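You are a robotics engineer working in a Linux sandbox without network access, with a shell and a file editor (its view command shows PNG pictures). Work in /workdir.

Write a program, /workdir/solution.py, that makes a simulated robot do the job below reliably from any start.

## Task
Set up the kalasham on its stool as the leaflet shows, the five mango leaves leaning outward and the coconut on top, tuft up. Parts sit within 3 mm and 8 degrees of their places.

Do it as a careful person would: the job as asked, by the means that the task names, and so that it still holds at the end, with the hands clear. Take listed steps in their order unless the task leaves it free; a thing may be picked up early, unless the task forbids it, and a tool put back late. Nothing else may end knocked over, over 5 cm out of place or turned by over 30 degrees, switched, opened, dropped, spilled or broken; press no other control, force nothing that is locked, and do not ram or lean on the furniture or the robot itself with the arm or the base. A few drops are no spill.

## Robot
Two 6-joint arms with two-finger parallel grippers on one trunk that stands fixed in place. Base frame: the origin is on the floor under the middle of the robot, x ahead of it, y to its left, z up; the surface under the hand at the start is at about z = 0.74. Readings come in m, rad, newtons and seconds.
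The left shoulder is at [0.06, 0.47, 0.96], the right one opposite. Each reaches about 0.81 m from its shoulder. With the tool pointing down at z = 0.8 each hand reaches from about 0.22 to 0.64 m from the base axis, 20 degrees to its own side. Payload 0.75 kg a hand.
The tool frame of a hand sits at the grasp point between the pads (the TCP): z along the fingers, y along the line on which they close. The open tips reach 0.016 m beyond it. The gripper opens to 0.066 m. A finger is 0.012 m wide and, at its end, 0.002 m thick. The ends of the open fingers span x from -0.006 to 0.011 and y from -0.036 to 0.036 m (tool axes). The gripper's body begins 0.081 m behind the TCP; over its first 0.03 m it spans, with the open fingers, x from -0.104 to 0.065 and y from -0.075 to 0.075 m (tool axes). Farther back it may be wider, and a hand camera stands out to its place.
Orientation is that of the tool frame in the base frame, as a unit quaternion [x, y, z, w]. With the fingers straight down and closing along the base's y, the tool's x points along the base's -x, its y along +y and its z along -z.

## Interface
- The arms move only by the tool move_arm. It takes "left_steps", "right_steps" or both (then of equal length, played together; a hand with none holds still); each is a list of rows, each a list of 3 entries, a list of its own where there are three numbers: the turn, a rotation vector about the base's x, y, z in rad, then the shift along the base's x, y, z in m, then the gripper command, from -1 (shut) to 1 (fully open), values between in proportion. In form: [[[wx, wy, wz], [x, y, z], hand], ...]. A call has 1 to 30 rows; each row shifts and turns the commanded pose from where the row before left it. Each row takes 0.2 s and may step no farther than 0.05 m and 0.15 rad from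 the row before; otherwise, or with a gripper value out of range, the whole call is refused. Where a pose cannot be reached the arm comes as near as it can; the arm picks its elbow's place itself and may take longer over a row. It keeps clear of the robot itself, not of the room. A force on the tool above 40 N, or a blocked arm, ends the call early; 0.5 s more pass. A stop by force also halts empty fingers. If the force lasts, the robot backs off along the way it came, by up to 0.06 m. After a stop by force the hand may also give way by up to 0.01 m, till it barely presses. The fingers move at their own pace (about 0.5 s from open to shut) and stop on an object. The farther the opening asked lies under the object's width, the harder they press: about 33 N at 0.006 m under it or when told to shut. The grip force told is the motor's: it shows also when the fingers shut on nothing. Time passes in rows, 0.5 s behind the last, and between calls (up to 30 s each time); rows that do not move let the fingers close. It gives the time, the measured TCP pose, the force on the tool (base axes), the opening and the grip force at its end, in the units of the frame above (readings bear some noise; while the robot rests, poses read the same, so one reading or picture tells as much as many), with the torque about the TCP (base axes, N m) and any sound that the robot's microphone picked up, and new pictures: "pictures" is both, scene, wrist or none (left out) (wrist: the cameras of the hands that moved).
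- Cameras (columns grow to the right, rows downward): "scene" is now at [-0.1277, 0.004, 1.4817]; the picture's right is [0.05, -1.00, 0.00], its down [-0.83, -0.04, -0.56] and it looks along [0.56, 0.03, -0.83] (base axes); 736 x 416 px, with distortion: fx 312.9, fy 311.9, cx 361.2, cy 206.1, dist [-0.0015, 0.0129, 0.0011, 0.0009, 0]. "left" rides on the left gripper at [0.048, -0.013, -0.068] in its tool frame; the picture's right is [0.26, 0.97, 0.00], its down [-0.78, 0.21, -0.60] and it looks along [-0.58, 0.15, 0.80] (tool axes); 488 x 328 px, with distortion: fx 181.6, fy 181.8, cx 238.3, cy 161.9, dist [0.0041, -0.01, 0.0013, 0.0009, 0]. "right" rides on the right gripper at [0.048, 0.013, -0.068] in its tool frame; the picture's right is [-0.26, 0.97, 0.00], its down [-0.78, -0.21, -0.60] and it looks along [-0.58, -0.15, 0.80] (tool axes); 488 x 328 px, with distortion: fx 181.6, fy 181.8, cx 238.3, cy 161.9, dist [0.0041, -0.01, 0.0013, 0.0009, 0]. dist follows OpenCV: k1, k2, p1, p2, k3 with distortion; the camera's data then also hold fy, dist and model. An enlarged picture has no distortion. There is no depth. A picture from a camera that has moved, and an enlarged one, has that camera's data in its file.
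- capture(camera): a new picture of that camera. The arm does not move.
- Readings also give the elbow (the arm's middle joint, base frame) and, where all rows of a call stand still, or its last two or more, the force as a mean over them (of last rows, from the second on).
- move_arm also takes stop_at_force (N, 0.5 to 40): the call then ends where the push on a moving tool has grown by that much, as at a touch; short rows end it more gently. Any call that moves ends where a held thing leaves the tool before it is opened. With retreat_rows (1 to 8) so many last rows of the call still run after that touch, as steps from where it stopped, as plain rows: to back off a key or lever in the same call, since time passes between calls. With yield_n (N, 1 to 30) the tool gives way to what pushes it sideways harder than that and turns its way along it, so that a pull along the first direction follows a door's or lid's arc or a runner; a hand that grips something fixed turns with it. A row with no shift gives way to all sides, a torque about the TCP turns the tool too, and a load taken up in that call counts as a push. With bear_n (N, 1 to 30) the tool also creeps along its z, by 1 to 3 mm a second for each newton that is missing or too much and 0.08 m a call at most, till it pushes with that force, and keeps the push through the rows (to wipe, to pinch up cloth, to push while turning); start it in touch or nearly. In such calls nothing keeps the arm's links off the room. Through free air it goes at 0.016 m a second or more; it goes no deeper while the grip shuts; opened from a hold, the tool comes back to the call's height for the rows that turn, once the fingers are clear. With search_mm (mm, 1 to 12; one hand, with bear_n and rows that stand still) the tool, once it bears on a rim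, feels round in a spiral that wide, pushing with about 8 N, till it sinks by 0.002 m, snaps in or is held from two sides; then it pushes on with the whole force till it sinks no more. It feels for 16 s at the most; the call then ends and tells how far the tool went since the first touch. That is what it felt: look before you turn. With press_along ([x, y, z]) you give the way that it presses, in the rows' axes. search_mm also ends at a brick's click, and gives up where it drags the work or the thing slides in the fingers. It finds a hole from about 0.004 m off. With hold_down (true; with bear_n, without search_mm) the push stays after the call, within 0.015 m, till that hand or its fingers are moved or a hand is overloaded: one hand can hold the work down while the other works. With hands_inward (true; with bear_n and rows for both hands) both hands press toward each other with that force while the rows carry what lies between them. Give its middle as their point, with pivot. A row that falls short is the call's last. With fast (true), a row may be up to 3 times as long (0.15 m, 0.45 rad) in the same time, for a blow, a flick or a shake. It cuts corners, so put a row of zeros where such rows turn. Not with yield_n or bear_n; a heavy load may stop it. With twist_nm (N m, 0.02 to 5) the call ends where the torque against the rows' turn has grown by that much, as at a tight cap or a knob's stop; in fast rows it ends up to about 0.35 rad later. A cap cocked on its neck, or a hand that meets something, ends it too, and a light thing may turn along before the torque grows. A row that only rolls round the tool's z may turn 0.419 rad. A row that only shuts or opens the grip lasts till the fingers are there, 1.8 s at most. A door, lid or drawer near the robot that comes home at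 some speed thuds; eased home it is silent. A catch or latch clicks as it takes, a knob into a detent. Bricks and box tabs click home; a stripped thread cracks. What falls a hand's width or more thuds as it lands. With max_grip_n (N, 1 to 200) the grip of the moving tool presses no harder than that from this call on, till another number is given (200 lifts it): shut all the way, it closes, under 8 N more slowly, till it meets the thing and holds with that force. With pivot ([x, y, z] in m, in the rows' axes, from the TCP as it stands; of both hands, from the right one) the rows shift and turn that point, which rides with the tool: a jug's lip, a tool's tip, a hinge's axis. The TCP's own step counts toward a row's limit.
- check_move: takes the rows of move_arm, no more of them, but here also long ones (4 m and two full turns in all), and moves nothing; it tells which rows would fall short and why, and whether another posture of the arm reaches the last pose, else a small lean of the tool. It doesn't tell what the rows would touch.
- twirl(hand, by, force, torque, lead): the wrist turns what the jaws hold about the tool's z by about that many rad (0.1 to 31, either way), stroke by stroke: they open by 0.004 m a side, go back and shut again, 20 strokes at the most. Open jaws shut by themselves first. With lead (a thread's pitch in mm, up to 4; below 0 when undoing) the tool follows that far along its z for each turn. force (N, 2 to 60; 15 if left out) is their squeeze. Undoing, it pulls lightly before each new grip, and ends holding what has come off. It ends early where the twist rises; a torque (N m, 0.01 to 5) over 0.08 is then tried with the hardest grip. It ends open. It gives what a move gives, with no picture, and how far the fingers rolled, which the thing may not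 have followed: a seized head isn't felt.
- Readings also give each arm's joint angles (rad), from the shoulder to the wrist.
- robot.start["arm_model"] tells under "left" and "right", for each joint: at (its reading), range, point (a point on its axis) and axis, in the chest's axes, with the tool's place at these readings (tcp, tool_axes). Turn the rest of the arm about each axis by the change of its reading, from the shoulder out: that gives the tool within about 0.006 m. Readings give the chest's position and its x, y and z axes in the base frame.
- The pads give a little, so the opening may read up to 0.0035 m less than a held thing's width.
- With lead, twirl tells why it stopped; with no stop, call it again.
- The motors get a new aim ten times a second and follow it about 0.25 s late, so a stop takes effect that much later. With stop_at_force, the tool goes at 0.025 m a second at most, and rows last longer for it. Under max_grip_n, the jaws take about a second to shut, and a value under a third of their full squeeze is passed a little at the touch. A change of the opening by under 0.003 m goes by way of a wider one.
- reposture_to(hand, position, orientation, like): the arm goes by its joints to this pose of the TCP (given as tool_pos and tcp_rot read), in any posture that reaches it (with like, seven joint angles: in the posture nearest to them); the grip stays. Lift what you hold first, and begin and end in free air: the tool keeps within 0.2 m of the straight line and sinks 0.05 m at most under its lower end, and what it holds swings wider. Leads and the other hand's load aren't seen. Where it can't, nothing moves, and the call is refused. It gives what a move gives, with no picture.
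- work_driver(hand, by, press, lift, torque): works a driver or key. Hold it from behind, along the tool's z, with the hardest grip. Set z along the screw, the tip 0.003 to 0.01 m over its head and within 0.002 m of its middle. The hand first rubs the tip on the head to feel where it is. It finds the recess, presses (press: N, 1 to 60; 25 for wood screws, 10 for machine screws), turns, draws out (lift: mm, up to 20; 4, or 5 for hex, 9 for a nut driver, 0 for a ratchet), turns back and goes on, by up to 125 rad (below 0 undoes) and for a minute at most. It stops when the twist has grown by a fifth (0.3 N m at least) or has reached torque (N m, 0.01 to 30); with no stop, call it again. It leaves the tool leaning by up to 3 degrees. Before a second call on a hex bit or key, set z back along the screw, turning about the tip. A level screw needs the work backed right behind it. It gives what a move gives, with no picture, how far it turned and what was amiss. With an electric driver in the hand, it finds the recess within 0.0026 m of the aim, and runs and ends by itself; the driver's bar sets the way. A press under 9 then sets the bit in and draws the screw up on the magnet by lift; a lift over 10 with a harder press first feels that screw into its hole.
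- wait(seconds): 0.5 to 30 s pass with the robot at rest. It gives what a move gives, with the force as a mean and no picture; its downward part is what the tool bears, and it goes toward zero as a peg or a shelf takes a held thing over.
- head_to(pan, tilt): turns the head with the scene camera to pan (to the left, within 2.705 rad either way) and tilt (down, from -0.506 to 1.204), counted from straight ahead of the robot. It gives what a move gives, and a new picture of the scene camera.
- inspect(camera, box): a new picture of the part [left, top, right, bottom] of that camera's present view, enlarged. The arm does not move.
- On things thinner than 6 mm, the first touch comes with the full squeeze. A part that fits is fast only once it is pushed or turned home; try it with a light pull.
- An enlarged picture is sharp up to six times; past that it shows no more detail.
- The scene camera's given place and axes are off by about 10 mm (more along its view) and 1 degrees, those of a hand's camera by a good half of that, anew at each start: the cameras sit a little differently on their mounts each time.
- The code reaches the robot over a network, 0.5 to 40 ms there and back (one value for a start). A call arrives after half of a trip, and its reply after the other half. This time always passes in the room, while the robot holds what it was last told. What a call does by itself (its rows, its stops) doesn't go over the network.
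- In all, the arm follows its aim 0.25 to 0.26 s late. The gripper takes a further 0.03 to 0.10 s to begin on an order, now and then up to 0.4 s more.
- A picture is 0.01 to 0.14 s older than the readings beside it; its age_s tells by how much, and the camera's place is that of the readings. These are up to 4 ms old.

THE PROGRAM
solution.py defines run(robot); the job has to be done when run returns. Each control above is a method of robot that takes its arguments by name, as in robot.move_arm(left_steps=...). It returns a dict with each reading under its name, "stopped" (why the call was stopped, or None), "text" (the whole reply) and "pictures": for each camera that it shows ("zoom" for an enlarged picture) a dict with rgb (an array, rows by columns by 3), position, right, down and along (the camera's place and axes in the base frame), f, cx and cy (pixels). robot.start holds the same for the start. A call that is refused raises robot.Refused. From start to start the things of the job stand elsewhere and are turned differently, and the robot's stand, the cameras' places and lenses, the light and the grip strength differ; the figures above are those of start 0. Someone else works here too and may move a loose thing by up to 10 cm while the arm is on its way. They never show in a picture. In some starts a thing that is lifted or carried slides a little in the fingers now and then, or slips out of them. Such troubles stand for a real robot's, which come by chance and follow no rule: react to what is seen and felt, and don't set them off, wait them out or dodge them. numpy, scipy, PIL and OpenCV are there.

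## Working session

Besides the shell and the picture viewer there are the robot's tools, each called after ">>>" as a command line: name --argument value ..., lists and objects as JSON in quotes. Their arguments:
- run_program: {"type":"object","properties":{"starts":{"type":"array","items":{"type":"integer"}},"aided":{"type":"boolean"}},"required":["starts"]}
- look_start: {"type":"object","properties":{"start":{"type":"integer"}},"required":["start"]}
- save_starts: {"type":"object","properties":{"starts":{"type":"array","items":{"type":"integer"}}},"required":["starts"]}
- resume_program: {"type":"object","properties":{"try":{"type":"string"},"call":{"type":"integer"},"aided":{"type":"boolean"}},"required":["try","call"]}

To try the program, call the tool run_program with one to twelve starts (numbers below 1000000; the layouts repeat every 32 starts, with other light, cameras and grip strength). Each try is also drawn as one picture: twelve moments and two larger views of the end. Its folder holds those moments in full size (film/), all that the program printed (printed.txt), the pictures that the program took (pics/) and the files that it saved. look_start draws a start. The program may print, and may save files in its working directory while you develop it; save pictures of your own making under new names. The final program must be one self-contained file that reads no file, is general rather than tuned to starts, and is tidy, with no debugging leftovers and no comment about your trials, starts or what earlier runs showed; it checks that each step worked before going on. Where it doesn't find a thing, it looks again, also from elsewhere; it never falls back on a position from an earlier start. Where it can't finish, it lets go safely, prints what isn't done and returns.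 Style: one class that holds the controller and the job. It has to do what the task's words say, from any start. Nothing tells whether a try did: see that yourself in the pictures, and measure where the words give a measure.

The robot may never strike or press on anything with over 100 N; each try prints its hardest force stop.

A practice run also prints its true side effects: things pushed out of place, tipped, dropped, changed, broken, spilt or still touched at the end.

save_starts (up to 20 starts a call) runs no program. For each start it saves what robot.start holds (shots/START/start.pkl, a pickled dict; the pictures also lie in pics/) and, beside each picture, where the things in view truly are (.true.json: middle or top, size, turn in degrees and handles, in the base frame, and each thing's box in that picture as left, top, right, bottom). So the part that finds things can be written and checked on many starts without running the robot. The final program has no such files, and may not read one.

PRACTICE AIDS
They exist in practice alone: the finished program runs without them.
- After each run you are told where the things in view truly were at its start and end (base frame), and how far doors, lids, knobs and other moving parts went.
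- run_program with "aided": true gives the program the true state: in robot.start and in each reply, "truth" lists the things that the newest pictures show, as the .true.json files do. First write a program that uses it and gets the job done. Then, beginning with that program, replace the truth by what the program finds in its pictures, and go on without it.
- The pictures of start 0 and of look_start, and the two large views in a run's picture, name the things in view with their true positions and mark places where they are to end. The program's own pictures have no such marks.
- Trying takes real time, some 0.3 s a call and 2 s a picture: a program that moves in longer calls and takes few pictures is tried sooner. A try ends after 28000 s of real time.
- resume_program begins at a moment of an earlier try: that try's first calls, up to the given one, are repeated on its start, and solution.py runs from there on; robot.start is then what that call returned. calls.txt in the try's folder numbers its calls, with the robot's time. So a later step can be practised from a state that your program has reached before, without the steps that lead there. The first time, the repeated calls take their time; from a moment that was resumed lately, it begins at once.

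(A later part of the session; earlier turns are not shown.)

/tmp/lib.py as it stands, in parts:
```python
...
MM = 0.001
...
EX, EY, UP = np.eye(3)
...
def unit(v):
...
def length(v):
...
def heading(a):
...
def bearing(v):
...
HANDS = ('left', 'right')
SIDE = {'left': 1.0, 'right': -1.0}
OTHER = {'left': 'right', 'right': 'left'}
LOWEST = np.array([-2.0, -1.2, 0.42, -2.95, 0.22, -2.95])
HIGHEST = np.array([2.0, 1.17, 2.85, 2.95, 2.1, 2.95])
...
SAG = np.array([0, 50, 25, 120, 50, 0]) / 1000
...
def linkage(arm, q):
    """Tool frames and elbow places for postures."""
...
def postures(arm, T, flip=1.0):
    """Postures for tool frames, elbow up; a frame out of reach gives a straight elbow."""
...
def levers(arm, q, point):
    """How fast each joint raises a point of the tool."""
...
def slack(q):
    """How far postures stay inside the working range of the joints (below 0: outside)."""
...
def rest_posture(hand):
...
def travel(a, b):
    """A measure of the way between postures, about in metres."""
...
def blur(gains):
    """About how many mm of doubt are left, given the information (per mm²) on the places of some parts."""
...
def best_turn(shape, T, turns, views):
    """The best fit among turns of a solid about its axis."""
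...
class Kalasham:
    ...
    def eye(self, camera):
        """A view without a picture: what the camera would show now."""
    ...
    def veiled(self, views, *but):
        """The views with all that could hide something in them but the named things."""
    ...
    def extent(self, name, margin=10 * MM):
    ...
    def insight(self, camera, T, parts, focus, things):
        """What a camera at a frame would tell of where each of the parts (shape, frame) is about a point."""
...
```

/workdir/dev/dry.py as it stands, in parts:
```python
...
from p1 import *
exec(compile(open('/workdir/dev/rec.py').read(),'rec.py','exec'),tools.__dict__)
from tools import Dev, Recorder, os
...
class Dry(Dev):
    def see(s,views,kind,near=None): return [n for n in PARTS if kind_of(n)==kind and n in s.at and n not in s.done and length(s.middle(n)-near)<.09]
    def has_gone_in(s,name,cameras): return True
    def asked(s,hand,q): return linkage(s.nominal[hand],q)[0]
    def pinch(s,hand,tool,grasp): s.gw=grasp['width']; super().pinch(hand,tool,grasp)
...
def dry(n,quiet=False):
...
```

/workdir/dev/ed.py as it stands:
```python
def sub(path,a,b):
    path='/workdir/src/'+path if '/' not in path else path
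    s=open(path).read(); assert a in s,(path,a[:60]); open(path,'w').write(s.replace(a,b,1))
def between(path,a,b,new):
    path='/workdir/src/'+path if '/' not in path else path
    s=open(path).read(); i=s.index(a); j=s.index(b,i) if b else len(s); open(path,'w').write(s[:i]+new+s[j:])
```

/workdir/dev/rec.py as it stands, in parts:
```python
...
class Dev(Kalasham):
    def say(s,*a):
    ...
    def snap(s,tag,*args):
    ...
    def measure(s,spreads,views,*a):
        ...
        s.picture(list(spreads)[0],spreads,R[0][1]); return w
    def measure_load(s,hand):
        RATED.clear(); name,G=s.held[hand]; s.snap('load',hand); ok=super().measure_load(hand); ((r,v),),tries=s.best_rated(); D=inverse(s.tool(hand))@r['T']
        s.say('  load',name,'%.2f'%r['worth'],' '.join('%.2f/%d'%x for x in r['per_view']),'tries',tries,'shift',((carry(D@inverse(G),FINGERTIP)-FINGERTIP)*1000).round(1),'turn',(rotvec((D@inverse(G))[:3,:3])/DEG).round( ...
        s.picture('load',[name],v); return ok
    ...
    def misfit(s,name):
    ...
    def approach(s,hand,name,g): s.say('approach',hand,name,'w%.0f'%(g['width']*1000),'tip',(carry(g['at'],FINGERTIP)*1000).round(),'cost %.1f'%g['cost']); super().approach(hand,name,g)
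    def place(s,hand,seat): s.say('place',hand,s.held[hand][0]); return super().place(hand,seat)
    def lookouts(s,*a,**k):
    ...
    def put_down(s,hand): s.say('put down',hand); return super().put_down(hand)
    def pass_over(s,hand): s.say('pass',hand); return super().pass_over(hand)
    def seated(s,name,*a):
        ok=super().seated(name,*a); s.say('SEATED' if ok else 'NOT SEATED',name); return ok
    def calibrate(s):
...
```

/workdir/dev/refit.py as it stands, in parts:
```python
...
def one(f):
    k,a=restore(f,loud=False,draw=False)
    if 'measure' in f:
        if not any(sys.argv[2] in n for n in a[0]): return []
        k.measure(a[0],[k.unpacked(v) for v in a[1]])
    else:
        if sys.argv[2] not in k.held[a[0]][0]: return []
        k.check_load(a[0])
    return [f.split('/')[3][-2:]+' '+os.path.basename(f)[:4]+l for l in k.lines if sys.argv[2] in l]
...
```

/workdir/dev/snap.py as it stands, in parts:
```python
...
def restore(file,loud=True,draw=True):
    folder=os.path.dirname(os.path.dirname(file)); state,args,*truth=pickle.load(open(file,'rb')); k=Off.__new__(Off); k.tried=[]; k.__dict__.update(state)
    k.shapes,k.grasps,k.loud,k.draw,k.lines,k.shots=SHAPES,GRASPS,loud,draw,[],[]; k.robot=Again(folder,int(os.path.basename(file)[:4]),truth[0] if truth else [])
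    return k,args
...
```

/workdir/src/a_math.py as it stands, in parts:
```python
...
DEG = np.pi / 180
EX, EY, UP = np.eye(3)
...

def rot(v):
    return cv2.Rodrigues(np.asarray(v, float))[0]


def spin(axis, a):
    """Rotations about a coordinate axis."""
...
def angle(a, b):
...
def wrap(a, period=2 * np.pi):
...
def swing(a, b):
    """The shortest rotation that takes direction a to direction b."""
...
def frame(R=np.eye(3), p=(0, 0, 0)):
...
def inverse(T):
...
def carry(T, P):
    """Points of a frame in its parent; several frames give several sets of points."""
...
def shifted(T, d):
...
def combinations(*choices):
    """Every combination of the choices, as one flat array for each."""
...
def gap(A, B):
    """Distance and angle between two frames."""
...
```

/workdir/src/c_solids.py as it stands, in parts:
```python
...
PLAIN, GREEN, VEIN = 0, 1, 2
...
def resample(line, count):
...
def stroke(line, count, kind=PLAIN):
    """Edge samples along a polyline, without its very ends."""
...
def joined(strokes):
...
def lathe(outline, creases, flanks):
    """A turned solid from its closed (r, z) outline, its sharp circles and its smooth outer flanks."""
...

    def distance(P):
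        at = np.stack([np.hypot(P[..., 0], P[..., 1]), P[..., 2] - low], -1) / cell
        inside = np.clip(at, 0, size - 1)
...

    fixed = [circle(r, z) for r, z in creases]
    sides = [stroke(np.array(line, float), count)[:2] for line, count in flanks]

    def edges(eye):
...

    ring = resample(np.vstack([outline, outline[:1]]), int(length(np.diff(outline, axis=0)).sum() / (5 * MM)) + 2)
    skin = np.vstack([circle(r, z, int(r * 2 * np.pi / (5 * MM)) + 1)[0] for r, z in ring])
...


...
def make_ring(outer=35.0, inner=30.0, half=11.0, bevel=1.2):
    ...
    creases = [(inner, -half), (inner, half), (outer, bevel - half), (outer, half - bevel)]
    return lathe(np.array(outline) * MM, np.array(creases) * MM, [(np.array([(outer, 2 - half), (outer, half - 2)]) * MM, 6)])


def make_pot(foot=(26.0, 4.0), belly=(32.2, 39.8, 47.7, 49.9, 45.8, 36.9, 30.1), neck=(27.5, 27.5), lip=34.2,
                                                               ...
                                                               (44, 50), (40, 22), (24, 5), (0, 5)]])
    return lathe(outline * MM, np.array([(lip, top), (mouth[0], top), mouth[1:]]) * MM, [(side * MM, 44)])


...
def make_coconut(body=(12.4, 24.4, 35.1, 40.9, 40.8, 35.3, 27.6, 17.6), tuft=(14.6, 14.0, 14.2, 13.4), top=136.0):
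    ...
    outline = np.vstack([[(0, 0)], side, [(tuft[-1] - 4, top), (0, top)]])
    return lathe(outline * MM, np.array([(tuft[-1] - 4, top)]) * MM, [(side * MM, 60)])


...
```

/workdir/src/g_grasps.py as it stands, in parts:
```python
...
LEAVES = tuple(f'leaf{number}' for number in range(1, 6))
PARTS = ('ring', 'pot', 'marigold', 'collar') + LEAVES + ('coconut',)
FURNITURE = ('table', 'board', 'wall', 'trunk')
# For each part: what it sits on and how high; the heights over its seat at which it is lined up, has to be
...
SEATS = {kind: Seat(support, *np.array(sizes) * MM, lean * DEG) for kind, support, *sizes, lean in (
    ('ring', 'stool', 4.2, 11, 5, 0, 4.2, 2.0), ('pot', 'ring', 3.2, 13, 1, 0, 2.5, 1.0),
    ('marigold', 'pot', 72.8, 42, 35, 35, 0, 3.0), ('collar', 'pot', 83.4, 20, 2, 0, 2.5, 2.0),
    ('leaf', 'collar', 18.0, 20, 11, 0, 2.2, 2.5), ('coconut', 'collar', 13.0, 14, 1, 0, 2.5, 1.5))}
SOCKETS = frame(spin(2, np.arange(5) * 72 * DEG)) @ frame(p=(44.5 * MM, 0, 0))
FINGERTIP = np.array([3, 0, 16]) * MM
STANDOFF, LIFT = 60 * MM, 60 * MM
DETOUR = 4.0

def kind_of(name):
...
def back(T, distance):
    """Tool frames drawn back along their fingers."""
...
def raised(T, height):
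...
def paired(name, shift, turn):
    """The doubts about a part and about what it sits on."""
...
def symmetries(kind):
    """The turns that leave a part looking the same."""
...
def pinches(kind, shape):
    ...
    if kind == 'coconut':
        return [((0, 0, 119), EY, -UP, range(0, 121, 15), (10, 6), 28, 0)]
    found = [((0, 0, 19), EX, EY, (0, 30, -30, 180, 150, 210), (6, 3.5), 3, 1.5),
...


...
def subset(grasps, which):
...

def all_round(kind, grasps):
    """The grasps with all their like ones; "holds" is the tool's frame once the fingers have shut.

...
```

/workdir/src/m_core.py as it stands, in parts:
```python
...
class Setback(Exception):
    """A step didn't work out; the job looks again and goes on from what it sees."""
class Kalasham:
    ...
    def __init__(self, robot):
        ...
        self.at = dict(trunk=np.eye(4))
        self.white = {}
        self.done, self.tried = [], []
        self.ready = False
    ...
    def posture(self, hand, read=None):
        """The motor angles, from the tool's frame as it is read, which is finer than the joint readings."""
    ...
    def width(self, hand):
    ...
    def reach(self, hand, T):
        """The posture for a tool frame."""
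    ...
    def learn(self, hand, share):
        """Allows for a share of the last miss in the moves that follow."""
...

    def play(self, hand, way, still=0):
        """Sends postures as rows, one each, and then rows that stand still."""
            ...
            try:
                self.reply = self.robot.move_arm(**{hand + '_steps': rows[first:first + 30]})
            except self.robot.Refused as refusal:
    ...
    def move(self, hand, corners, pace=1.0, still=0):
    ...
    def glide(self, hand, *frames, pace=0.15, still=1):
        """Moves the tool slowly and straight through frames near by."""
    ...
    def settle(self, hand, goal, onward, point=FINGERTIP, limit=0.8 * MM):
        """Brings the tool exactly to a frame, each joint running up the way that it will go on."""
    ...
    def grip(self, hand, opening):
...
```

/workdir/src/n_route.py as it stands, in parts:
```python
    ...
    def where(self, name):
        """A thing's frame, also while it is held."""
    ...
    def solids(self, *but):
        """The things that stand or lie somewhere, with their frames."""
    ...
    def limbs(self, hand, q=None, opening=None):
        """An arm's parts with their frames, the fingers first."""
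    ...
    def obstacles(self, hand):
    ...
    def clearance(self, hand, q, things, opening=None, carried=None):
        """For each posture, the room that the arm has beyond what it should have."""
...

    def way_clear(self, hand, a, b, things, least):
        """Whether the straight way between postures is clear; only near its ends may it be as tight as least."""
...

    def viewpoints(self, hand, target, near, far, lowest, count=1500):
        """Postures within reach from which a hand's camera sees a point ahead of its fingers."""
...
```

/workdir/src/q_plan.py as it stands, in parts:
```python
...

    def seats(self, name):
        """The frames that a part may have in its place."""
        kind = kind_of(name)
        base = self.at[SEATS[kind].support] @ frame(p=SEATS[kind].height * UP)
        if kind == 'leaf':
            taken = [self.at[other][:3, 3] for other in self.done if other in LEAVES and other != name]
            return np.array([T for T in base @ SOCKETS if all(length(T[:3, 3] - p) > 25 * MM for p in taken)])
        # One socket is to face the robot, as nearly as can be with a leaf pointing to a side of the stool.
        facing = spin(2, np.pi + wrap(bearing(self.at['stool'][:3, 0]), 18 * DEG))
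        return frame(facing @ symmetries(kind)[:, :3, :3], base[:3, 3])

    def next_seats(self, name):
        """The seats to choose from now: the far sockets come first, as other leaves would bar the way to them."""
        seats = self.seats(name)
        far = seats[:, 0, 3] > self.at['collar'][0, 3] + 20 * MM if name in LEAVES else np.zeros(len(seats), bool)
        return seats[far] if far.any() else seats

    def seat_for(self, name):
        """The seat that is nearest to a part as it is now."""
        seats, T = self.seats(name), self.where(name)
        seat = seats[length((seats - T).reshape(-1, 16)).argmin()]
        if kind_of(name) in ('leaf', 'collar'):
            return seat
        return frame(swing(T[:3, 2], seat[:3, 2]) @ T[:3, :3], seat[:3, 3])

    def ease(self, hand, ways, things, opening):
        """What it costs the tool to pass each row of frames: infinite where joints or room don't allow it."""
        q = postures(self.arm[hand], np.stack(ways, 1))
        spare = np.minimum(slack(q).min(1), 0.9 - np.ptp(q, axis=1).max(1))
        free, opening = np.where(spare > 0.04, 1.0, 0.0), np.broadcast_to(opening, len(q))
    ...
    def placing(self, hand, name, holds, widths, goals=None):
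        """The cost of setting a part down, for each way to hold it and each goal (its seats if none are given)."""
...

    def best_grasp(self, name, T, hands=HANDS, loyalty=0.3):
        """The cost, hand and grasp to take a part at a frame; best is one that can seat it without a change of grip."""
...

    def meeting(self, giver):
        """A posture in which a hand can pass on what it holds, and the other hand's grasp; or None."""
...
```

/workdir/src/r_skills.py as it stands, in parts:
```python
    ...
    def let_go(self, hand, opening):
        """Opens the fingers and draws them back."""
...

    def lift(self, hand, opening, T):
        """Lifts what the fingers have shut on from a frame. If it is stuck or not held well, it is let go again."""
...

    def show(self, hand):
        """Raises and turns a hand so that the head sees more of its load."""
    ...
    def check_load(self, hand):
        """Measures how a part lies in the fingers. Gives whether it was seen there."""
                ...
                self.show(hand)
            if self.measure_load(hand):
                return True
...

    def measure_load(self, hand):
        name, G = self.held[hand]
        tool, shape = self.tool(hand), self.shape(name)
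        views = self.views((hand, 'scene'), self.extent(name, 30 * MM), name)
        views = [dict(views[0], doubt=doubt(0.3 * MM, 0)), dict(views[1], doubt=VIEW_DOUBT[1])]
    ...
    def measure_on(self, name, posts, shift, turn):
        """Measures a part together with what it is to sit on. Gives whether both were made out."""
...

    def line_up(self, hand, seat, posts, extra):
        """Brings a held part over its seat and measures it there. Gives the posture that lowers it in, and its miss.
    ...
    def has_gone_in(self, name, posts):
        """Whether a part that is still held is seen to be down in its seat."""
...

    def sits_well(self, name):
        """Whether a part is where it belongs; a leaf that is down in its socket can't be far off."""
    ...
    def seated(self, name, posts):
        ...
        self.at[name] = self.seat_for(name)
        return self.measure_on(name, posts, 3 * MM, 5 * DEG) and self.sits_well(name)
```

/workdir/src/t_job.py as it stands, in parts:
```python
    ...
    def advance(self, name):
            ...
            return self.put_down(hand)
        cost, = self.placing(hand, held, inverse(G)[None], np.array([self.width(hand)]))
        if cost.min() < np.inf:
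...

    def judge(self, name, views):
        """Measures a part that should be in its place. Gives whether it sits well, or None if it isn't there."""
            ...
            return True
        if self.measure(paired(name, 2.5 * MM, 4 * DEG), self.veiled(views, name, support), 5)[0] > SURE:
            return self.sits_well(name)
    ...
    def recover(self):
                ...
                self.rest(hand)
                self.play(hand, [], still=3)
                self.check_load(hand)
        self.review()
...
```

```bash
cd /workdir && for s in 32 37 39 44; do echo $s $(grep -c inspect runs/018_start$s/calls.txt) $(grep cpu runs/018_start$s/log.txt) $(stat -c %y runs/018_start$s/pics/$(ls runs/018_start$s/pics | head -1) | cut -c12-19) $(stat -c %y runs/018_start$s/log.txt| cut -c12-19); done
cat > /tmp/ed2.py <<'E'
import sys; sys.path.insert(0,'/workdir/dev')
from ed import *
between('c_solids.py',"    sides = [stroke(np.array(line, float), count)","    ring = resample(",'''    sides = [stroke(np.array(line, float), 120)[:2] for line in flanks]

    def edges(eye):
        found = list(fixed)
        for P, T in sides:
            c = np.clip((P[:, 0] - T[:, 0] * (P[:, 1] - eye[2]) / T[:, 1]) / max(np.hypot(*eye[:2]), 1e-6), -1, 1)
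            a = np.arccos(c)
            steps = np.hypot(length(np.diff(P, axis=0)), P[1:, 0] * np.diff(a)) * (np.abs(c[1:] + c[:-1]) < 2)
            s = np.r_[0, np.cumsum(steps)]
            r, z, tr, tz, a = (np.interp(np.arange(MM, s[-1], 2.7 * MM), s, x) for x in (*P.T, *T.T, a))
            for sign in (-1, 1):
                out = heading(bearing(eye) + sign * a)
                points = r[:, None] * out + z[:, None] * UP
                normal = tz[:, None] * out - tr[:, None] * UP
                found.append((points, unit(np.cross(normal, points - eye)), np.full(len(r), PLAIN)))
        return joined(found)

''')
sub('c_solids.py',"[(np.array([(outer, 2 - half), (outer, half - 2)]) * MM, 6)]","[np.array([(outer, 2 - half), (outer, half - 2)]) * MM]")
sub('c_solids.py',"[(side * MM, 44)]","[side * MM]")
sub('c_solids.py',"    return lathe(outline * MM, np.array([(tuft[-1] - 4, top)]) * MM, [(side * MM, 60)])","    return dict(lathe(outline * MM, [], [side * MM]), rough=0.35 * MM)")
E
python3 /tmp/ed2.py; sed -i 's/k.check_load(a\[0\])/k.measure_load(a[0])/' dev/refit.py; export OMP_NUM_THREADS=1 OPENBLAS_NUM_THREADS=1; python3 dev/refit.py '018_start3[79]' coconut | grep -v Traceb | sed 's/  */ /g'; python3 dev/refit.py '018_start32' pot | sed 's/  */ /g' | head -8;  grep -E "(fit|load) pot" runs/018_start32/log.txt | head -8 | sed 's/  */ /g'
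```

```text
32 196 482 1018s cpu 202.83601490799998 00:00:00 03:47:27
37 327 716 1711s cpu 507.170693348 00:00:00 04:08:12
39 256 567 1157s cpu 265.221055727 00:00:00 03:52:45
44 221 00:00:00 03:48:13
37 0487 fit coconut 0.70 0.82/118 0.64/126 moved 3.2mm 0.8° err[1 3 3] tilt 0/0
37 0493 load coconut 0.73 0.67/33 0.79/106 tries 1 shift [0.5 0.2 1.3] turn [-0. 0. -1.] w 28.3 err[0 1 2] tilt 1/0
37 0504 fit coconut 0.30 0.41/25 0.46/28 0.32/98 moved 1.9mm 2.7° err[-25 8 -6] tilt 1/28
37 0508 load coconut 0.67 0.76/67 0.64/63 tries 4 shift [6.5 0.5 0.4] turn [ 4. 44. 1.] w 28.1 err[0 1 2] tilt 29/30
37 0529 fit coconut 0.64 0.82/122 0.52/120 moved 7.5mm 1.4° err[1 2 2] tilt 0/0
37 0534 load coconut 0.60 0.47/30 0.67/104 tries 1 shift [ 1.8 -0.2 -0.3] turn [-2. 2. -2.] w 28.1 err[-1 1 2] tilt 3/1
37 0545 fit coconut 0.25 0.38/24 0.39/27 0.29/84 moved 1.2mm 0.7° err[19 -8 -4] tilt 1/20
37 0549 load coconut 0.50 0.50/72 0.58/51 tries 9 shift [-2.5 0.3 -5.3] turn [-0. 77. 0.] w 26.0 err[ 1 1 -4] tilt 4/4
37 0572 fit coconut 0.61 0.70/114 0.58/124 moved 2.8mm 2.9° err[5 2 1] tilt 9/0
37 0587 fit coconut 0.63 0.84/119 0.48/120 moved 1.2mm 0.4° err[1 1 2] tilt 0/0
37 0592 load coconut 0.65 0.48/33 0.75/105 tries 1 shift [ 1.1 -0.2 0.4] turn [-2. 1. -2.] w 28.5 err[-1 1 4] tilt 3/0
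37 0602 fit coconut 0.68 0.73/21 0.74/35 0.82/72 moved 5.5mm 5.6° err[0 0 1] tilt 6/6
37 0608 fit coconut 0.71 0.79/27 0.82/33 0.79/80 moved 0.7mm 0.6° err[-1 1 1] tilt 2/1
37 0612 fit coconut 0.72 0.83/23 0.79/32 0.81/67 moved 0.9mm 0.6° err[-1 0 0] tilt 1/0
37 0617 fit coconut 0.69 0.75/22 0.73/77 0.79/73 moved 1.2mm 0.9° err[-1 0 1] tilt 1/1
37 0626 fit coconut 0.74 0.71/122 0.84/128 0.81/116 moved 0.8mm 0.9° err[0 0 1] tilt 1/1
37 0645 fit coconut 0.63 0.71/81 0.63/130 moved 0.9mm 0.4° err[ 0 -1 1] tilt 1/1
37 0651 load coconut 0.70 0.83/45 0.70/106 tries 1 shift [ 0.7 -0.3 -0.2] turn [-0. 0. -1.] w 28.0 err[0 0 0] tilt 2/1
39 0513 fit coconut 0.79 0.79/114 0.84/132 moved 1.9mm 0.1° err[-2 1 2] tilt 0/0
39 0518 load coconut 0.78 0.69/36 0.86/117 tries 1 shift [0.2 0.1 1.7] turn [0. 0. 0.] w 28.1 err[-1 0 1] tilt 1/1
39 0526 fit coconut 0.60 0.56/108 0.66/38 0.69/74 moved 0.4mm 0.9° err[-1 0 2] tilt 2/1
39 0535 fit coconut 0.71 0.68/106 0.76/36 0.79/86 moved 0.7mm 0.7° err[-1 0 1] tilt 1/1
39 0543 fit coconut 0.67 0.64/104 0.67/40 0.77/82 moved 0.2mm 0.9° err[-1 1 1] tilt 2/2
39 0549 fit coconut 0.70 0.67/106 0.73/36 0.78/82 moved 0.3mm 0.2° err[-1 0 1] tilt 1/1
39 0553 fit coconut 0.64 0.60/96 0.68/37 0.74/77 moved 0.6mm 0.6° err[-1 0 1] tilt 1/1
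39 0558 fit coconut 0.67 0.62/122 0.73/82 0.84/65 moved 0.9mm 0.4° err[0 0 1] tilt 0/1
39 0567 fit coconut 0.71 0.72/120 0.76/112 0.76/120 moved 0.9mm 0.7° err[-1 0 2] tilt 1/1
32 0094 fit pot 0.79 0.86/228 0.83/234 moved 1.9mm 0.6° err[ 3 -2 1] tilt 1/0
32 0099 load pot 0.75 0.80/145 0.83/216 tries 1 shift [0.2 1.3 1.2] turn [-9. -0. 0.] w 1.6 err[ 2 -1 1] tilt 9/9
32 0107 fit pot 0.70 0.84/208 0.50/95 moved 0.8mm 0.3° err[ 0 -1 2] tilt 0/1
32 0110 fit pot 0.76 0.84/208 0.72/98 moved 1.6mm 0.2° err[-1 0 0] tilt 1/1
32 0113 fit pot 0.72 0.84/206 0.60/95 moved 0.5mm 0.3° err[-1 0 0] tilt 0/0
32 0119 fit pot 0.75 0.84/206 0.67/93 moved 0.2mm 0.2° err[0 0 0] tilt 1/1
32 0122 fit pot 0.70 0.80/206 0.62/96 moved 0.5mm 0.1° err[0 0 0] tilt 0/0
32 0126 fit pot 0.74 0.80/236 0.72/95 moved 1.2mm 0.4° err[1 0 0] tilt 0/0
 94 206s fit pot 0.80 0.89/170 0.85/190 moved 1.8mm 0.5° err[ 2 -2 1] tilt 1/0
 101 217s load pot 0.77 0.84/105 0.83/173 tries 1 shift [0.2 1.3 1.1] turn [-9. -0. 0.] w 1.6 err[ 2 -1 1] tilt 9/9
 107 230s fit pot 0.68 0.84/166 0.51/109 moved 0.8mm 0.3° err[ 0 -1 2] tilt 0/1
 110 232s fit pot 0.76 0.85/165 0.73/112 moved 1.6mm 0.1° err[-1 0 0] tilt 1/1
 113 235s fit pot 0.74 0.86/165 0.67/108 moved 0.5mm 0.4° err[0 0 0] tilt 0/0
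 113 235s misfit pot [-1.1 -1.4 -0.1] 0.1°
 119 244s fit pot 0.76 0.85/166 0.71/106 moved 0.2mm 0.2° err[0 0 0] tilt 1/1
 122 246s fit pot 0.73 0.84/166 0.69/109 moved 0.4mm 0.1° err[0 0 0] tilt 0/0
```

```bash
cd /workdir && cat > /tmp/ed3.py <<'E'
import sys; sys.path.insert(0,'/workdir/dev')
from ed import *
sub('g_grasps.py',"FURNITURE = (","HEAVY = ('pot', 'collar', 'coconut')\nFURNITURE = (")
sub('g_grasps.py',"('leaf', 'collar', 18.0, 20, 11, 0, 2.2, 2.5)","('leaf', 'collar', 18.0, 20, 11, 0, 7.5, 2.5)")
sub('g_grasps.py',"range(0, 121, 15)","range(0, 151, 15)")
sub('a_math.py',"def rot(v):","def limited(v, most):\n    return v * min(most / (length(v) + 1e-12), 1)\n\n\ndef rot(v):")
# ---- routes that keep a load upright
between('n_route.py','    def way_clear','    def viewpoints','''    def sway(self, hand, a, b, q):
        """How far postures tip the tool beyond what the change from posture a to b calls for."""
        a, b, q = (linkage(self.arm[hand], posture)[0][..., 2, :3] for posture in (a, b, q))
        return (angle(q, a) + angle(q, b) - angle(a, b)) / 2

    def route(self, hand, goal, sway):
        """Corners of a clear way to a posture on which the tool sways no more than so far, or None."""
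        arm, start, things = self.arm[hand], self.posture(hand), self.obstacles(hand)
        least = min(self.clearance(hand, np.array([start, goal]), things, carried=self.held[hand]).min() - 2 * MM, 0)

        def clear(a, b):
            """Only near its ends may the way be as tight as they are."""
            q = np.linspace(a, b, int(travel(a, b) / 0.012) + 2)
            needed = np.minimum(least + 0.15 * np.minimum(travel(q, start), travel(q, goal)), 10 * MM)
            return self.sway(hand, start, goal, q).max() < sway and all(
                (self.clearance(hand, q[part], things, carried=self.held[hand]) >= needed[part]).all()
                for part in (slice(1, None, 5), slice(None)))

        if clear(start, goal):
            return [goal]
        reached = ([[start]], [[goal]])
        for attempt in range(160):
            mine, theirs = reached[attempt % 2], reached[1 - attempt % 2]
            way = mine[self.random.integers(len(mine))] if attempt > 40 else mine[0]
            step = self.random.normal([0, -0.3, 0, 0, 0, 0], [0.12, 0.15, 0.25, 0.2, 0.25, 0.2])
            step += self.random.uniform(0, 0.3) * (rest_posture(hand) - way[-1])
            via = np.clip(way[-1] + step * self.random.uniform(0.4, 1 + attempt / 60), LOWEST, HIGHEST)
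            if sway < np.pi:
                last, T = linkage(arm, [way[-1], via])[0]
                via = postures(arm, frame(spin(2, self.random.normal(0, 0.5)) @ last[:3, :3], T[:3, 3]))
            if slack(via) < 0 or not clear(way[-1], via):
                continue
            mine.append(way + [via])
            for rest in sorted(theirs, key=lambda other: travel(other[-1], via))[:3]:
                if clear(via, rest[-1]):
                    corners = way + [via] + rest[::-1]
                    return (corners[::-1] if attempt % 2 else corners)[1:]
        return None

    def go(self, hand, goal, still=0):
        """Takes an arm to a posture, round whatever is in the way; a heavy load stays as upright as it can."""
        if travel(goal, self.wanted[hand]) < 1e-3 and not still:
            return
        heavy = self.held[hand] and self.held[hand][0] in HEAVY
        for sway in (14 * DEG, 28 * DEG, 4) if heavy else (4,):
            corners = self.route(hand, goal, sway)
            if corners is not None:
                self.move(hand, corners, 0.7 if self.held[hand] else 1.0, still)
                return self.learn(hand, 0.5) if still else None
        raise Setback(f'no clear way for the {hand} arm')

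    def rest(self, hand):
        """Takes an arm out of the way, without tipping what it holds."""
        if not self.held[hand]:
            return self.go(hand, rest_posture(hand))
        tool, spots = self.tool(hand), self.random.uniform((0.28, 0.2, 0.92), (0.5, 0.45, 1.05), (400, 3))
        R = spin(2, self.random.normal(0, 1, len(spots))) @ tool[:3, :3]
        q = postures(self.arm[hand], frame(R, spots * [1, SIDE[hand], 1]))
        q = q[slack(q) > 0.1]
        q = q[np.argsort(travel(q, self.wanted[hand]))[:40]]
        q = q[self.clearance(hand, q, self.obstacles(hand), carried=self.held[hand]) > 13 * MM]
        self.go(hand, q[0] if len(q) else rest_posture(hand), still=3)

''')
# ---- seats
between('q_plan.py','    def seats(self','    def ease','''    def seats(self, name):
        """The frames that a part may have in its place; a support that isn't in its own counts as being there."""
        kind, support = kind_of(name), SEATS[kind_of(name)].support
        base = self.at[support] if support in ['stool'] + self.done else self.seats(support)[0]
        base = base @ frame(p=SEATS[kind].height * UP)
        if kind == 'leaf':
            taken = [self.at[other][:3, 3] for other in self.done if other in LEAVES and other != name]
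            return np.array([T for T in base @ SOCKETS if all(length(T[:3, 3] - p) > 25 * MM for p in taken)])
        # One socket is to face the robot, as nearly as can be with a leaf pointing to a side of the stool.
        ahead = spin(2, np.pi + wrap(bearing(self.at['stool'][:3, 0]), 18 * DEG))
        return frame(ahead @ symmetries(kind)[:, :3, :3], base[:3, 3])

    def next_seats(self, name):
        """The seats to choose from now: the far sockets come first, as other leaves would bar the way to them."""
        seats = self.seats(name)
        far = (seats[:, 0, 3] > self.at['stool'][0, 3] + 20 * MM) & (name in LEAVES)
        return seats[far] if far.any() else seats

    def seat_for(self, name):
        """The seat that is nearest to a part as it is now."""
        seats, T = self.seats(name), self.where(name)
        if name == 'collar':
            seats = seats[0] @ frame(spin(2, np.arange(20) * 18 * DEG))
        seat = seats[length((seats - T).reshape(-1, 16)).argmin()]
        if kind_of(name) in ('leaf', 'collar'):
            return seat
        return frame(swing(T[:3, 2], seat[:3, 2]) @ T[:3, :3], seat[:3, 3])

''')
between('q_plan.py','    def best_grasp','    def meeting','''    def carrying(self, hand, name, start, tools):
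        """The cost of carrying a part from postures to tool frames."""
        end = postures(self.arm[hand], tools)
        return 0.3 * travel(start, end) + (3 * self.sway(hand, start, end, (start + end) / 2) if name in HEAVY else 0)

    def best_grasp(self, name, T, hands=HANDS, loyalty=0.3):
        """The cost, hand and grasp to take a part at a frame; best is one that can seat it without a change of grip."""
        kind = kind_of(name)
        grasps = all_round(kind, self.grasps[kind], T)
        things = self.solids(name) + [(self.shape(name), T)]
        tools, best = T @ grasps['at'], (np.inf, None, None)
        for failed in self.tried:
            grasps['cost'] = grasps['cost'] + 1.5 * np.exp(-length(tools[:, :3, 3] - failed[:3, 3]) / (15 * MM)
                                                           - angle(tools[:, :3, 2], failed[:3, 2]) / (30 * DEG))
        for hand in hands:
            cost = self.ease(hand, [back(tools, far) for far in (0, 10 * MM, 25 * MM, STANDOFF)], things, grasps['opening'])
            lifted = postures(self.arm[hand], shifted(tools, rise(kind, T)))
            live = np.flatnonzero((cost < np.inf) & (slack(lifted) > 0.04))
            if not len(live):
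                continue
            usable = subset(grasps, live)
            _, first, like = np.unique(usable['number'], return_index=True, return_inverse=True)
            onward = self.placing(hand, name, usable['holds'][first], usable['width'][first])[like]
            onward += self.carrying(hand, name, lifted[live, None], self.next_seats(name) @ usable['holds'][:, None])
            way = travel(postures(self.arm[hand], back(tools[live], STANDOFF)), self.wanted[hand])
            cost = cost[live] + usable['cost'] + onward.min(1, initial=DETOUR) + loyalty * way
            if cost.min() < best[0]:
                best = (cost.min(), hand, subset(usable, cost.argmin()))
        return best

''')
sub('g_grasps.py',"DETOUR = 4.0","DETOUR = 4.5")
between('g_grasps.py','def all_round',None,'''def rise(kind, T):
    """The shift that lifts a part off its place; a coconut that lies is stood up by its tuft."""
    lying = T[:3, 2] - UP if kind == 'coconut' and T[2, 2] < 0.8 else 0 * UP
    return LIFT * UP - lying * [0.06, 0.06, 0.06]


def all_round(kind, grasps, T):
    """The grasps of a part at a frame with all their like ones; "holds" is the tool's frame once the part is lifted.

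    A leaf is light enough to roll into fingers that meet it askew, but in a slot it jams unless it is pulled
    close to its stem. A coconut that lies swings round between the fingers till it hangs."""
    if kind != 'leaf':
        turns = symmetries(kind)
        turn, number = combinations(range(len(turns)), range(len(grasps['at'])))
        at = holds = turns[turn] @ grasps['at'][number]
        if kind == 'coconut' and T[2, 2] < 0.8:
            up, line, tips = T[2, :3], at[:, :3, 1], carry(at, FINGERTIP)
            hang = np.arctan2(np.cross(up, UP) @ line.T, up[2])
            R = Rotation.from_rotvec(line * (hang - np.clip(hang, -20 * DEG, 20 * DEG))[:, None]).as_matrix()
            holds, number = frame(R @ at[:, :3, :3], tips - R @ at[:, :3, :3] @ FINGERTIP), np.arange(len(at))
        return dict(subset(grasps, number % len(grasps['at'])), at=at, holds=holds, number=number)
    slotted = T[2, 2] > 0.97
    skew, number = combinations((0,) if slotted else (0, 14, -14, 28, -28), range(len(grasps['at'])))
    grasps = subset(grasps, number)
    at, tips = grasps['at'], carry(grasps['at'], FINGERTIP)
    R = Rotation.from_rotvec(unit(np.cross(at[:, :3, 1], EY)) * (skew * DEG)[:, None]).as_matrix()
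    return subset(dict(grasps, at=frame(R @ at[:, :3, :3], tips - R @ at[:, :3, :3] @ FINGERTIP), holds=at, number=number,
                       opening=grasps['opening'] + np.abs(skew) * 0.35 * MM,
                       cost=grasps['cost'] + (skew / 28) ** 2 + slotted * np.abs(tips[:, 0]) / (3 * MM)),
                  (skew == 0) | (np.abs(at[:, 1, 1]) < 0.5))


''')
# ---- lifting
between('r_skills.py','    def lift(self','    def show','''    def draw_out(self, hand):
        """Draws a leaf up out of its slot, in a grip too light to wedge it there."""
        tool = self.tool(hand)
        self.play(hand, [], still=4, max_grip_n=5)
        for step in range(9):
            risen = (self.tool(hand) - tool)[2, 3]
            if risen > 17 * MM:
                return self.play(hand, [], still=5, max_grip_n=200)
            q = self.reach(hand, raised(tool, risen + 4 * MM))
            self.play(hand, [q + (0.2 + 0.05 * step) * SAG * levers(self.arm[hand], q, FINGERTIP)], still=2)
        self.glide(hand, self.tool(hand))
        self.play(hand, [], still=1, max_grip_n=200)
        raise Setback('the leaf is stuck in its slot')

    def lift(self, hand, opening, T):
        """Lifts what the fingers have shut on from a frame. If it is stuck or not held well, it is let go again."""
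        name, tool = self.held[hand][0], self.tool(hand)
        low, high = raised(tool, 25 * MM), shifted(tool, rise(kind_of(name), T))
        try:
            if name in LEAVES and T[2, 2] > 0.97:
                self.draw_out(hand)
            self.glide(hand, low, high, pace=0.25, still=3)
            self.learn(hand, 0.7)
            if not self.check_load(hand):
                self.go(hand, self.reach(hand, high))
                self.glide(hand, low, raised(tool, 3 * MM), pace=0.25)
                raise Setback(f'the {kind_of(name)} is not in the hand as it should be')
        except Setback:
            self.let_go(hand, opening)
            self.at[name] = T
            raise

''')
sub('m_core.py','def play(self, hand, way, still=0):','def play(self, hand, way, still=0, **options):')
sub('m_core.py',"rows[first:first + 30]})","rows[first:first + 30]}, **options)")
sub('m_core.py',"        self.white = {}\n","        self.white, self.astray = {}, dict(stool=np.zeros(3))\n")
sub('r_skills.py',"if self.measure_load(hand):","if self.measure_load(hand, (30 + 30 * attempt) * MM):")
sub('r_skills.py',"def measure_load(self, hand):","def measure_load(self, hand, margin):")
sub('r_skills.py',"self.extent(name, 30 * MM), name)","self.extent(name, margin), name)")
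# ---- placing
between('r_skills.py','    def line_up','    def sits_well','''    def line_up(self, hand, seat, lead, posts, extra=0):
        """Brings a held part over its seat, shifted by a lead, and measures it there. Gives its height over the
        seat, the change of posture per metre of height, and by how many times the allowed it would miss going down.

        The shoulder alone does the lowering, as the other joints would stick and slip on the way."""
        name, G = self.held[hand]
        way, foot = SEATS[kind_of(name)], UP * self.shape(name)['skin'][:, 2].min()
        point, tool = carry(G, foot), shifted(seat, lead + way.entry * UP) @ inverse(G)
        q = self.reach(hand, tool)
        lift = np.eye(6)[1] / levers(self.arm[hand], q, point)[1]
        hover = raised(linkage(self.arm[hand], q + (way.hover - way.entry) * lift)[0], extra)
        self.settle(hand, hover, raised(hover, -10 * MM), point, 0.7 * MM + extra / 8)
        if not self.measure_on(name, posts, 1.5 * MM + extra / 14, (2 + extra / (7 * MM)) * DEG):
            raise Setback(f'the {kind_of(name)} and the {way.support} cannot be made out together')
        seat = shifted(self.seat_for(name), lead)
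        height = (carry(self.where(name), foot) - carry(seat, foot))[2]
        entering = linkage(self.arm[hand], self.posture(hand) - (height - way.entry) * lift)[0] @ self.held[hand][1]
        aside = length((carry(entering, foot) - carry(seat, foot))[:2])
        return height, lift, max(aside / (0.8 * MM), gap(entering, seat)[1] / way.lean)

    def bring(self, hand, seat):
        """Carries a part to well over its seat. Gives whether it still lies in the fingers as it did."""
        name, G = self.held[hand]
        self.go(hand, self.reach(hand, raised(seat, SEATS[kind_of(name)].hover + 30 * MM) @ inverse(G)), still=3)
        if name in HEAVY and not self.check_load(hand):
            raise Setback(f'the {kind_of(name)} is not in the hand as it should be')
        return angle(G[:3, 2], self.held[hand][1][:3, 2]) < 6 * DEG

    def posts_for(self, hand, seat):
        """Posts from which a held part is seen well together with its seat, out of the way of the arm that holds it."""
        name, G = self.held[hand]
        shape, way = self.shape(name), SEATS[kind_of(name)]
        high, tool, low = (raised(seat, height) @ inverse(G) for height in (way.hover + 30 * MM, way.hover, way.drop))
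        arm = [limb for T in (high, low) for limb in self.limbs(hand, self.reach(hand, T))]
        arm += self.limbs(hand, self.reach(hand, back(low, 45 * MM)))[1:]
        parts, things = [(shape, tool @ G), (self.shape(way.support), self.at[way.support])], self.solids(way.support)
        focus = carry(raised(seat, way.hover - 4 * MM), UP * shape['skin'][:, 2].min())
        own = self.insight(hand, tool @ self.arm[hand]['mount'], parts, focus, things + [(arm[0][0], tool)])
        posts = self.lookouts(OTHER[hand], parts, focus, things + arm, own)
        return posts + [(hand, None)] * int(blur(own) < 5 or len(posts) < 2)

    def place(self, hand, seat, posts):
        """Lines a held part up over its seat, by what the cameras see, lowers it and lets it go.

        The pot and the collar have some play, which is used to keep them over the middle of the stool."""
        name = self.held[hand][0]
        way, stacked = SEATS[kind_of(name)], name in ('pot', 'collar')
        lead = limited(-self.astray.get(way.support, 0 * UP), 0.6 * MM) * stacked
        self.line_up(hand, seat, lead, posts, 14 * MM)
        for attempt in range(10):
            height, lift, miss = self.line_up(hand, self.seat_for(name), lead, posts)
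            if miss > 1 + 0.15 * attempt:
                continue
            hover = self.wanted[hand]
            self.move(hand, [hover - (height - (way.drop or -1.5 * MM)) * lift], 0.1, still=2)
            if way.drop:
                break
            seen = self.measure_on(name, posts, 2 * MM, 3 * DEG)
            aside, above, _ = self.misfit(name)
            if name in LEAVES and aside < 3 * MM and above < way.stuck:
                self.move(hand, [self.wanted[hand] - np.clip(2 * above - 2 * MM, 0, 8 * MM) * lift], 0.1, still=1)
                break
            if name not in LEAVES and seen and aside < 1.8 * MM and above < way.stuck:
                if not stacked or length(self.offset(name)) < (1.2 + 0.2 * attempt) * MM:
                    break
                lead = limited(lead - 0.6 * self.offset(name), MM)
            self.move(hand, [hover + 0.2 * height * lift], 0.15, still=1)
        else:
            raise Setback(f'the {kind_of(name)} does not go into its place')
        self.let_go(hand, self.width(hand) + 10 * MM)

    def offset(self, name):
        """How far a part is beside the middle of the stool, summed up through its supports."""
        own = (self.where(name) - self.seat_for(name))[:3, 3] * [1, 1, 0]
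        return own + self.astray.get(SEATS[kind_of(name)].support, 0)

''')
sub('r_skills.py',"        return self.measure_on(name, posts, 3 * MM, 5 * DEG) and self.sits_well(name)","""        seen = self.measure_on(name, posts, 3 * MM, 5 * DEG)
        self.astray[name] = self.offset(name)
        return seen and self.sits_well(name)""")
between('t_job.py',"        cost, = self.placing(","    def judge",'''        seats = self.next_seats(held)
        cost, = self.placing(hand, held, inverse(G)[None], np.array([self.width(hand)]))
        cost += self.carrying(hand, held, self.wanted[hand], seats @ inverse(G))
        seat = seats[cost.argmin()]
        if cost.min() == np.inf:
            if held not in LEAVES or not self.pass_over(hand):
                self.put_down(hand)
        elif self.bring(hand, seat):
            posts = self.posts_for(hand, seat)
            self.place(hand, seat, posts)
            self.done.append(held)
            if not self.seated(held, posts):
                raise Setback(f'the {kind_of(held)} does not sit well')

''')
sub('t_job.py','''        if self.measure(paired(name, 2.5''','''        if name == 'collar':
            self.at[name] = best_turn(self.shape(name), self.at[name], np.arange(-36, 36, 9), self.veiled(views, name)[:1])['T']
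        if self.measure(paired(name, 2.5''')
sub('t_job.py','''                self.play(hand, [], still=3)
''','')
r='/workdir/dev/rec.py'
sub(r,"def measure_load(s,hand):","def measure_load(s,hand,*a):"); sub(r,"super().measure_load(hand)","super().measure_load(hand,*a)")
sub(r,"def place(s,hand,seat): s.say('place',hand,s.held[hand][0]); return super().place(hand,seat)","def place(s,hand,*a): s.say('place',hand,s.held[hand][0]); return super().place(hand,*a)\n    def route(s,hand,goal,sway):\n        r=super().route(hand,goal,sway)\n        if r is None: s.say('  no route',hand,'%.0f'%(sway/DEG))\n        return r")
sub(r,"s.say('SEATED' if ok else 'NOT SEATED',name)","s.say('SEATED' if ok else 'NOT SEATED',name,(s.astray[name][:2]*1000).round(1) if name in('ring','pot','collar','coconut') else '')")
sub('/workdir/dev/snap.py',"k.tried=[]; ","k.tried=[]; k.astray={}; ")
sub('/workdir/dev/refit.py',"k.measure_load(a[0])","k.measure_load(a[0],.03)")
sub('/workdir/dev/dry.py',"    def has_gone_in(s,name,cameras): return True\n","")
E
python3 /tmp/ed3.py; cat src/a_math* | sed -n 45,52p; sed -n 98,105p src/a_math*; cat dev/p1.py; grep -n "def move_arm" -A12 dev/fake.py
```

```text
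    return R


def rotvec(R):
    return Rotation.from_matrix(R).as_rotvec()


def angle(a, b):
def into(T, P):
    return carry(inverse(T), P)


def shifted(T, d):
    return frame(T[..., :3, :3], T[..., :3, 3] + d)


"offline planning statistics on the 32 layouts (true poses; leaves: rolled by guess)"
from tools import *
import json
from fake import Fake
NAME=dict(ring='pot ring',pot='kalasham pot',marigold='marigold',collar='collar',coconut='coconut')
def world(n):
    k=Kalasham(Fake('runs/011_start34')); t=json.load(open(glob.glob(f'shots/{n}/pics/*scene.true.json')[0]))['things']
    b=tr(t,'board')[0]; B=frame(spin(2,b['yaw']*DEG+np.pi/2),np.r_[b['centre'][:2],FELT]); st=tr(t,'stool')[0]
    k.at.update(board=B,table=B,wall=B,rack=B,stand=B@frame(p=(0.08,0.31,0.009)),leaflet=B@frame(spin(1,27*DEG),(0.22,0,-0.009)),stool=frame(spin(2,st['yaw']*DEG),np.r_[st['centre'][:2],STOOL_TOP]))
    rng=np.random.default_rng(n); ground=[(k.shapes[x],B) for x in('table','board','rack')]
    for name,s in NAME.items():
        x=tr(t,s)
        if not x: x=[dict(centre=[.6,.3,.8],yaw=0,tilt=0)]
        x=x[0]; R=spin(2,x['yaw']*DEG)@spin(1,x['tilt']*DEG); k.at[name]=frame(R,x['centre']-R@k.shapes[name]['middle'])
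    for name,x in zip(LEAVES,tr(t,'mango')):
        roll=np.arccos(np.clip(np.cos(x['tilt']*DEG)/np.cos(54.6*DEG),-1,1))*rng.choice([-1,1])
        R=spin(2,x['yaw']*DEG)@(spin(0,roll)@spin(1,54.6*DEG) if x['tilt']>20 else np.eye(3)); T=frame(R,x['centre']-R@k.shapes['leaf']['middle'])
        k.at[name]=lowered(k.shapes['leaf'],T,-UP,ground) if x['tilt']>20 else T
    for h in HANDS: k.wanted[h]=rest_posture(h)
    return k
def one(n):
    k=world(n); txt='%2d '%n; t0=time.process_time()
    for name in PARTS:
        if name not in k.at: continue
        c,h,g=k.best_grasp(name,k.at[name]); txt+='%s '%name[:3]
        if h is None: txt+='NOPICK '; seat=k.next_seats(name)[0]
        else:
            txt+='%s%.1f'%(h[0],c)+('w' if name in LEAVES and g['width']>.02 else 's' if name in LEAVES and g['width']>.0025 else 'f' if name=='pot' and g['width']<.02 else ''); del k.at[name]
            for it in range(3):
                p=k.placing(h,name,g['holds'][None],np.array([g['width']]))[0]
                if p.min()<np.inf: break
                k.held[h]=(name,inverse(g['holds'])); k.reply=dict(k.reply,**{h+'_grip_width':g['width']})
                if name in LEAVES:
                    m=k.meeting(h); k.held[h]=None
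                    if m is None: txt+='>NOMEET'; break
                    h=OTHER[h]; g=m[1]; txt+='>'+h[0]
                else:
                    T=k.spare_place(h); k.held[h]=None
                    if T is None: txt+='>NOSPOT'; break
                    c,h,g=k.best_grasp(name,T); txt+='>%s%.1f'%(h[0],c)
            txt+='(%.1f) '%p.min(); seat=k.next_seats(name)[p.argmin()]
        k.at[name]=seat; k.done.append(name)
    print(txt+'%.0fs'%(time.process_time()-t0),flush=True)
if __name__=='__main__':
    cv2.setNumThreads(1)
    from multiprocessing import Pool
    Pool(2).map(one,[int(a) for a in sys.argv[1:]] or range(32),1)
8:    def move_arm(s,**kw):
9-        s.r=dict(s.r)
10-        for h in HANDS:
11-            for w,d,g in kw.get(h+'_steps',[]):
12-                assert length(w)<=0.15 and length(d)<=0.05,(w,d)
13-                s.T[h]=frame(rot(w)@s.T[h][:3,:3],s.T[h][:3,3]+d); s.q[h]=s.q[h]+wrap(postures(s.k.nominal[h],s.T[h])-s.q[h]); s.r[h+'_grip_width']=(g+1)*0.033; s.r['clock']+=0.2
14-            s.r[h+'_tool_pos']=s.T[h][:3,3]; s.r[h+'_tcp_rot']=Rotation.from_matrix(s.T[h][:3,:3]).as_quat()
15-            s.r[h+'_joint angles']=np.insert(s.q[h]*np.where([1,0,0,1,0,1],-SIDE[h],1),2,0)
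16-        return s.r
```

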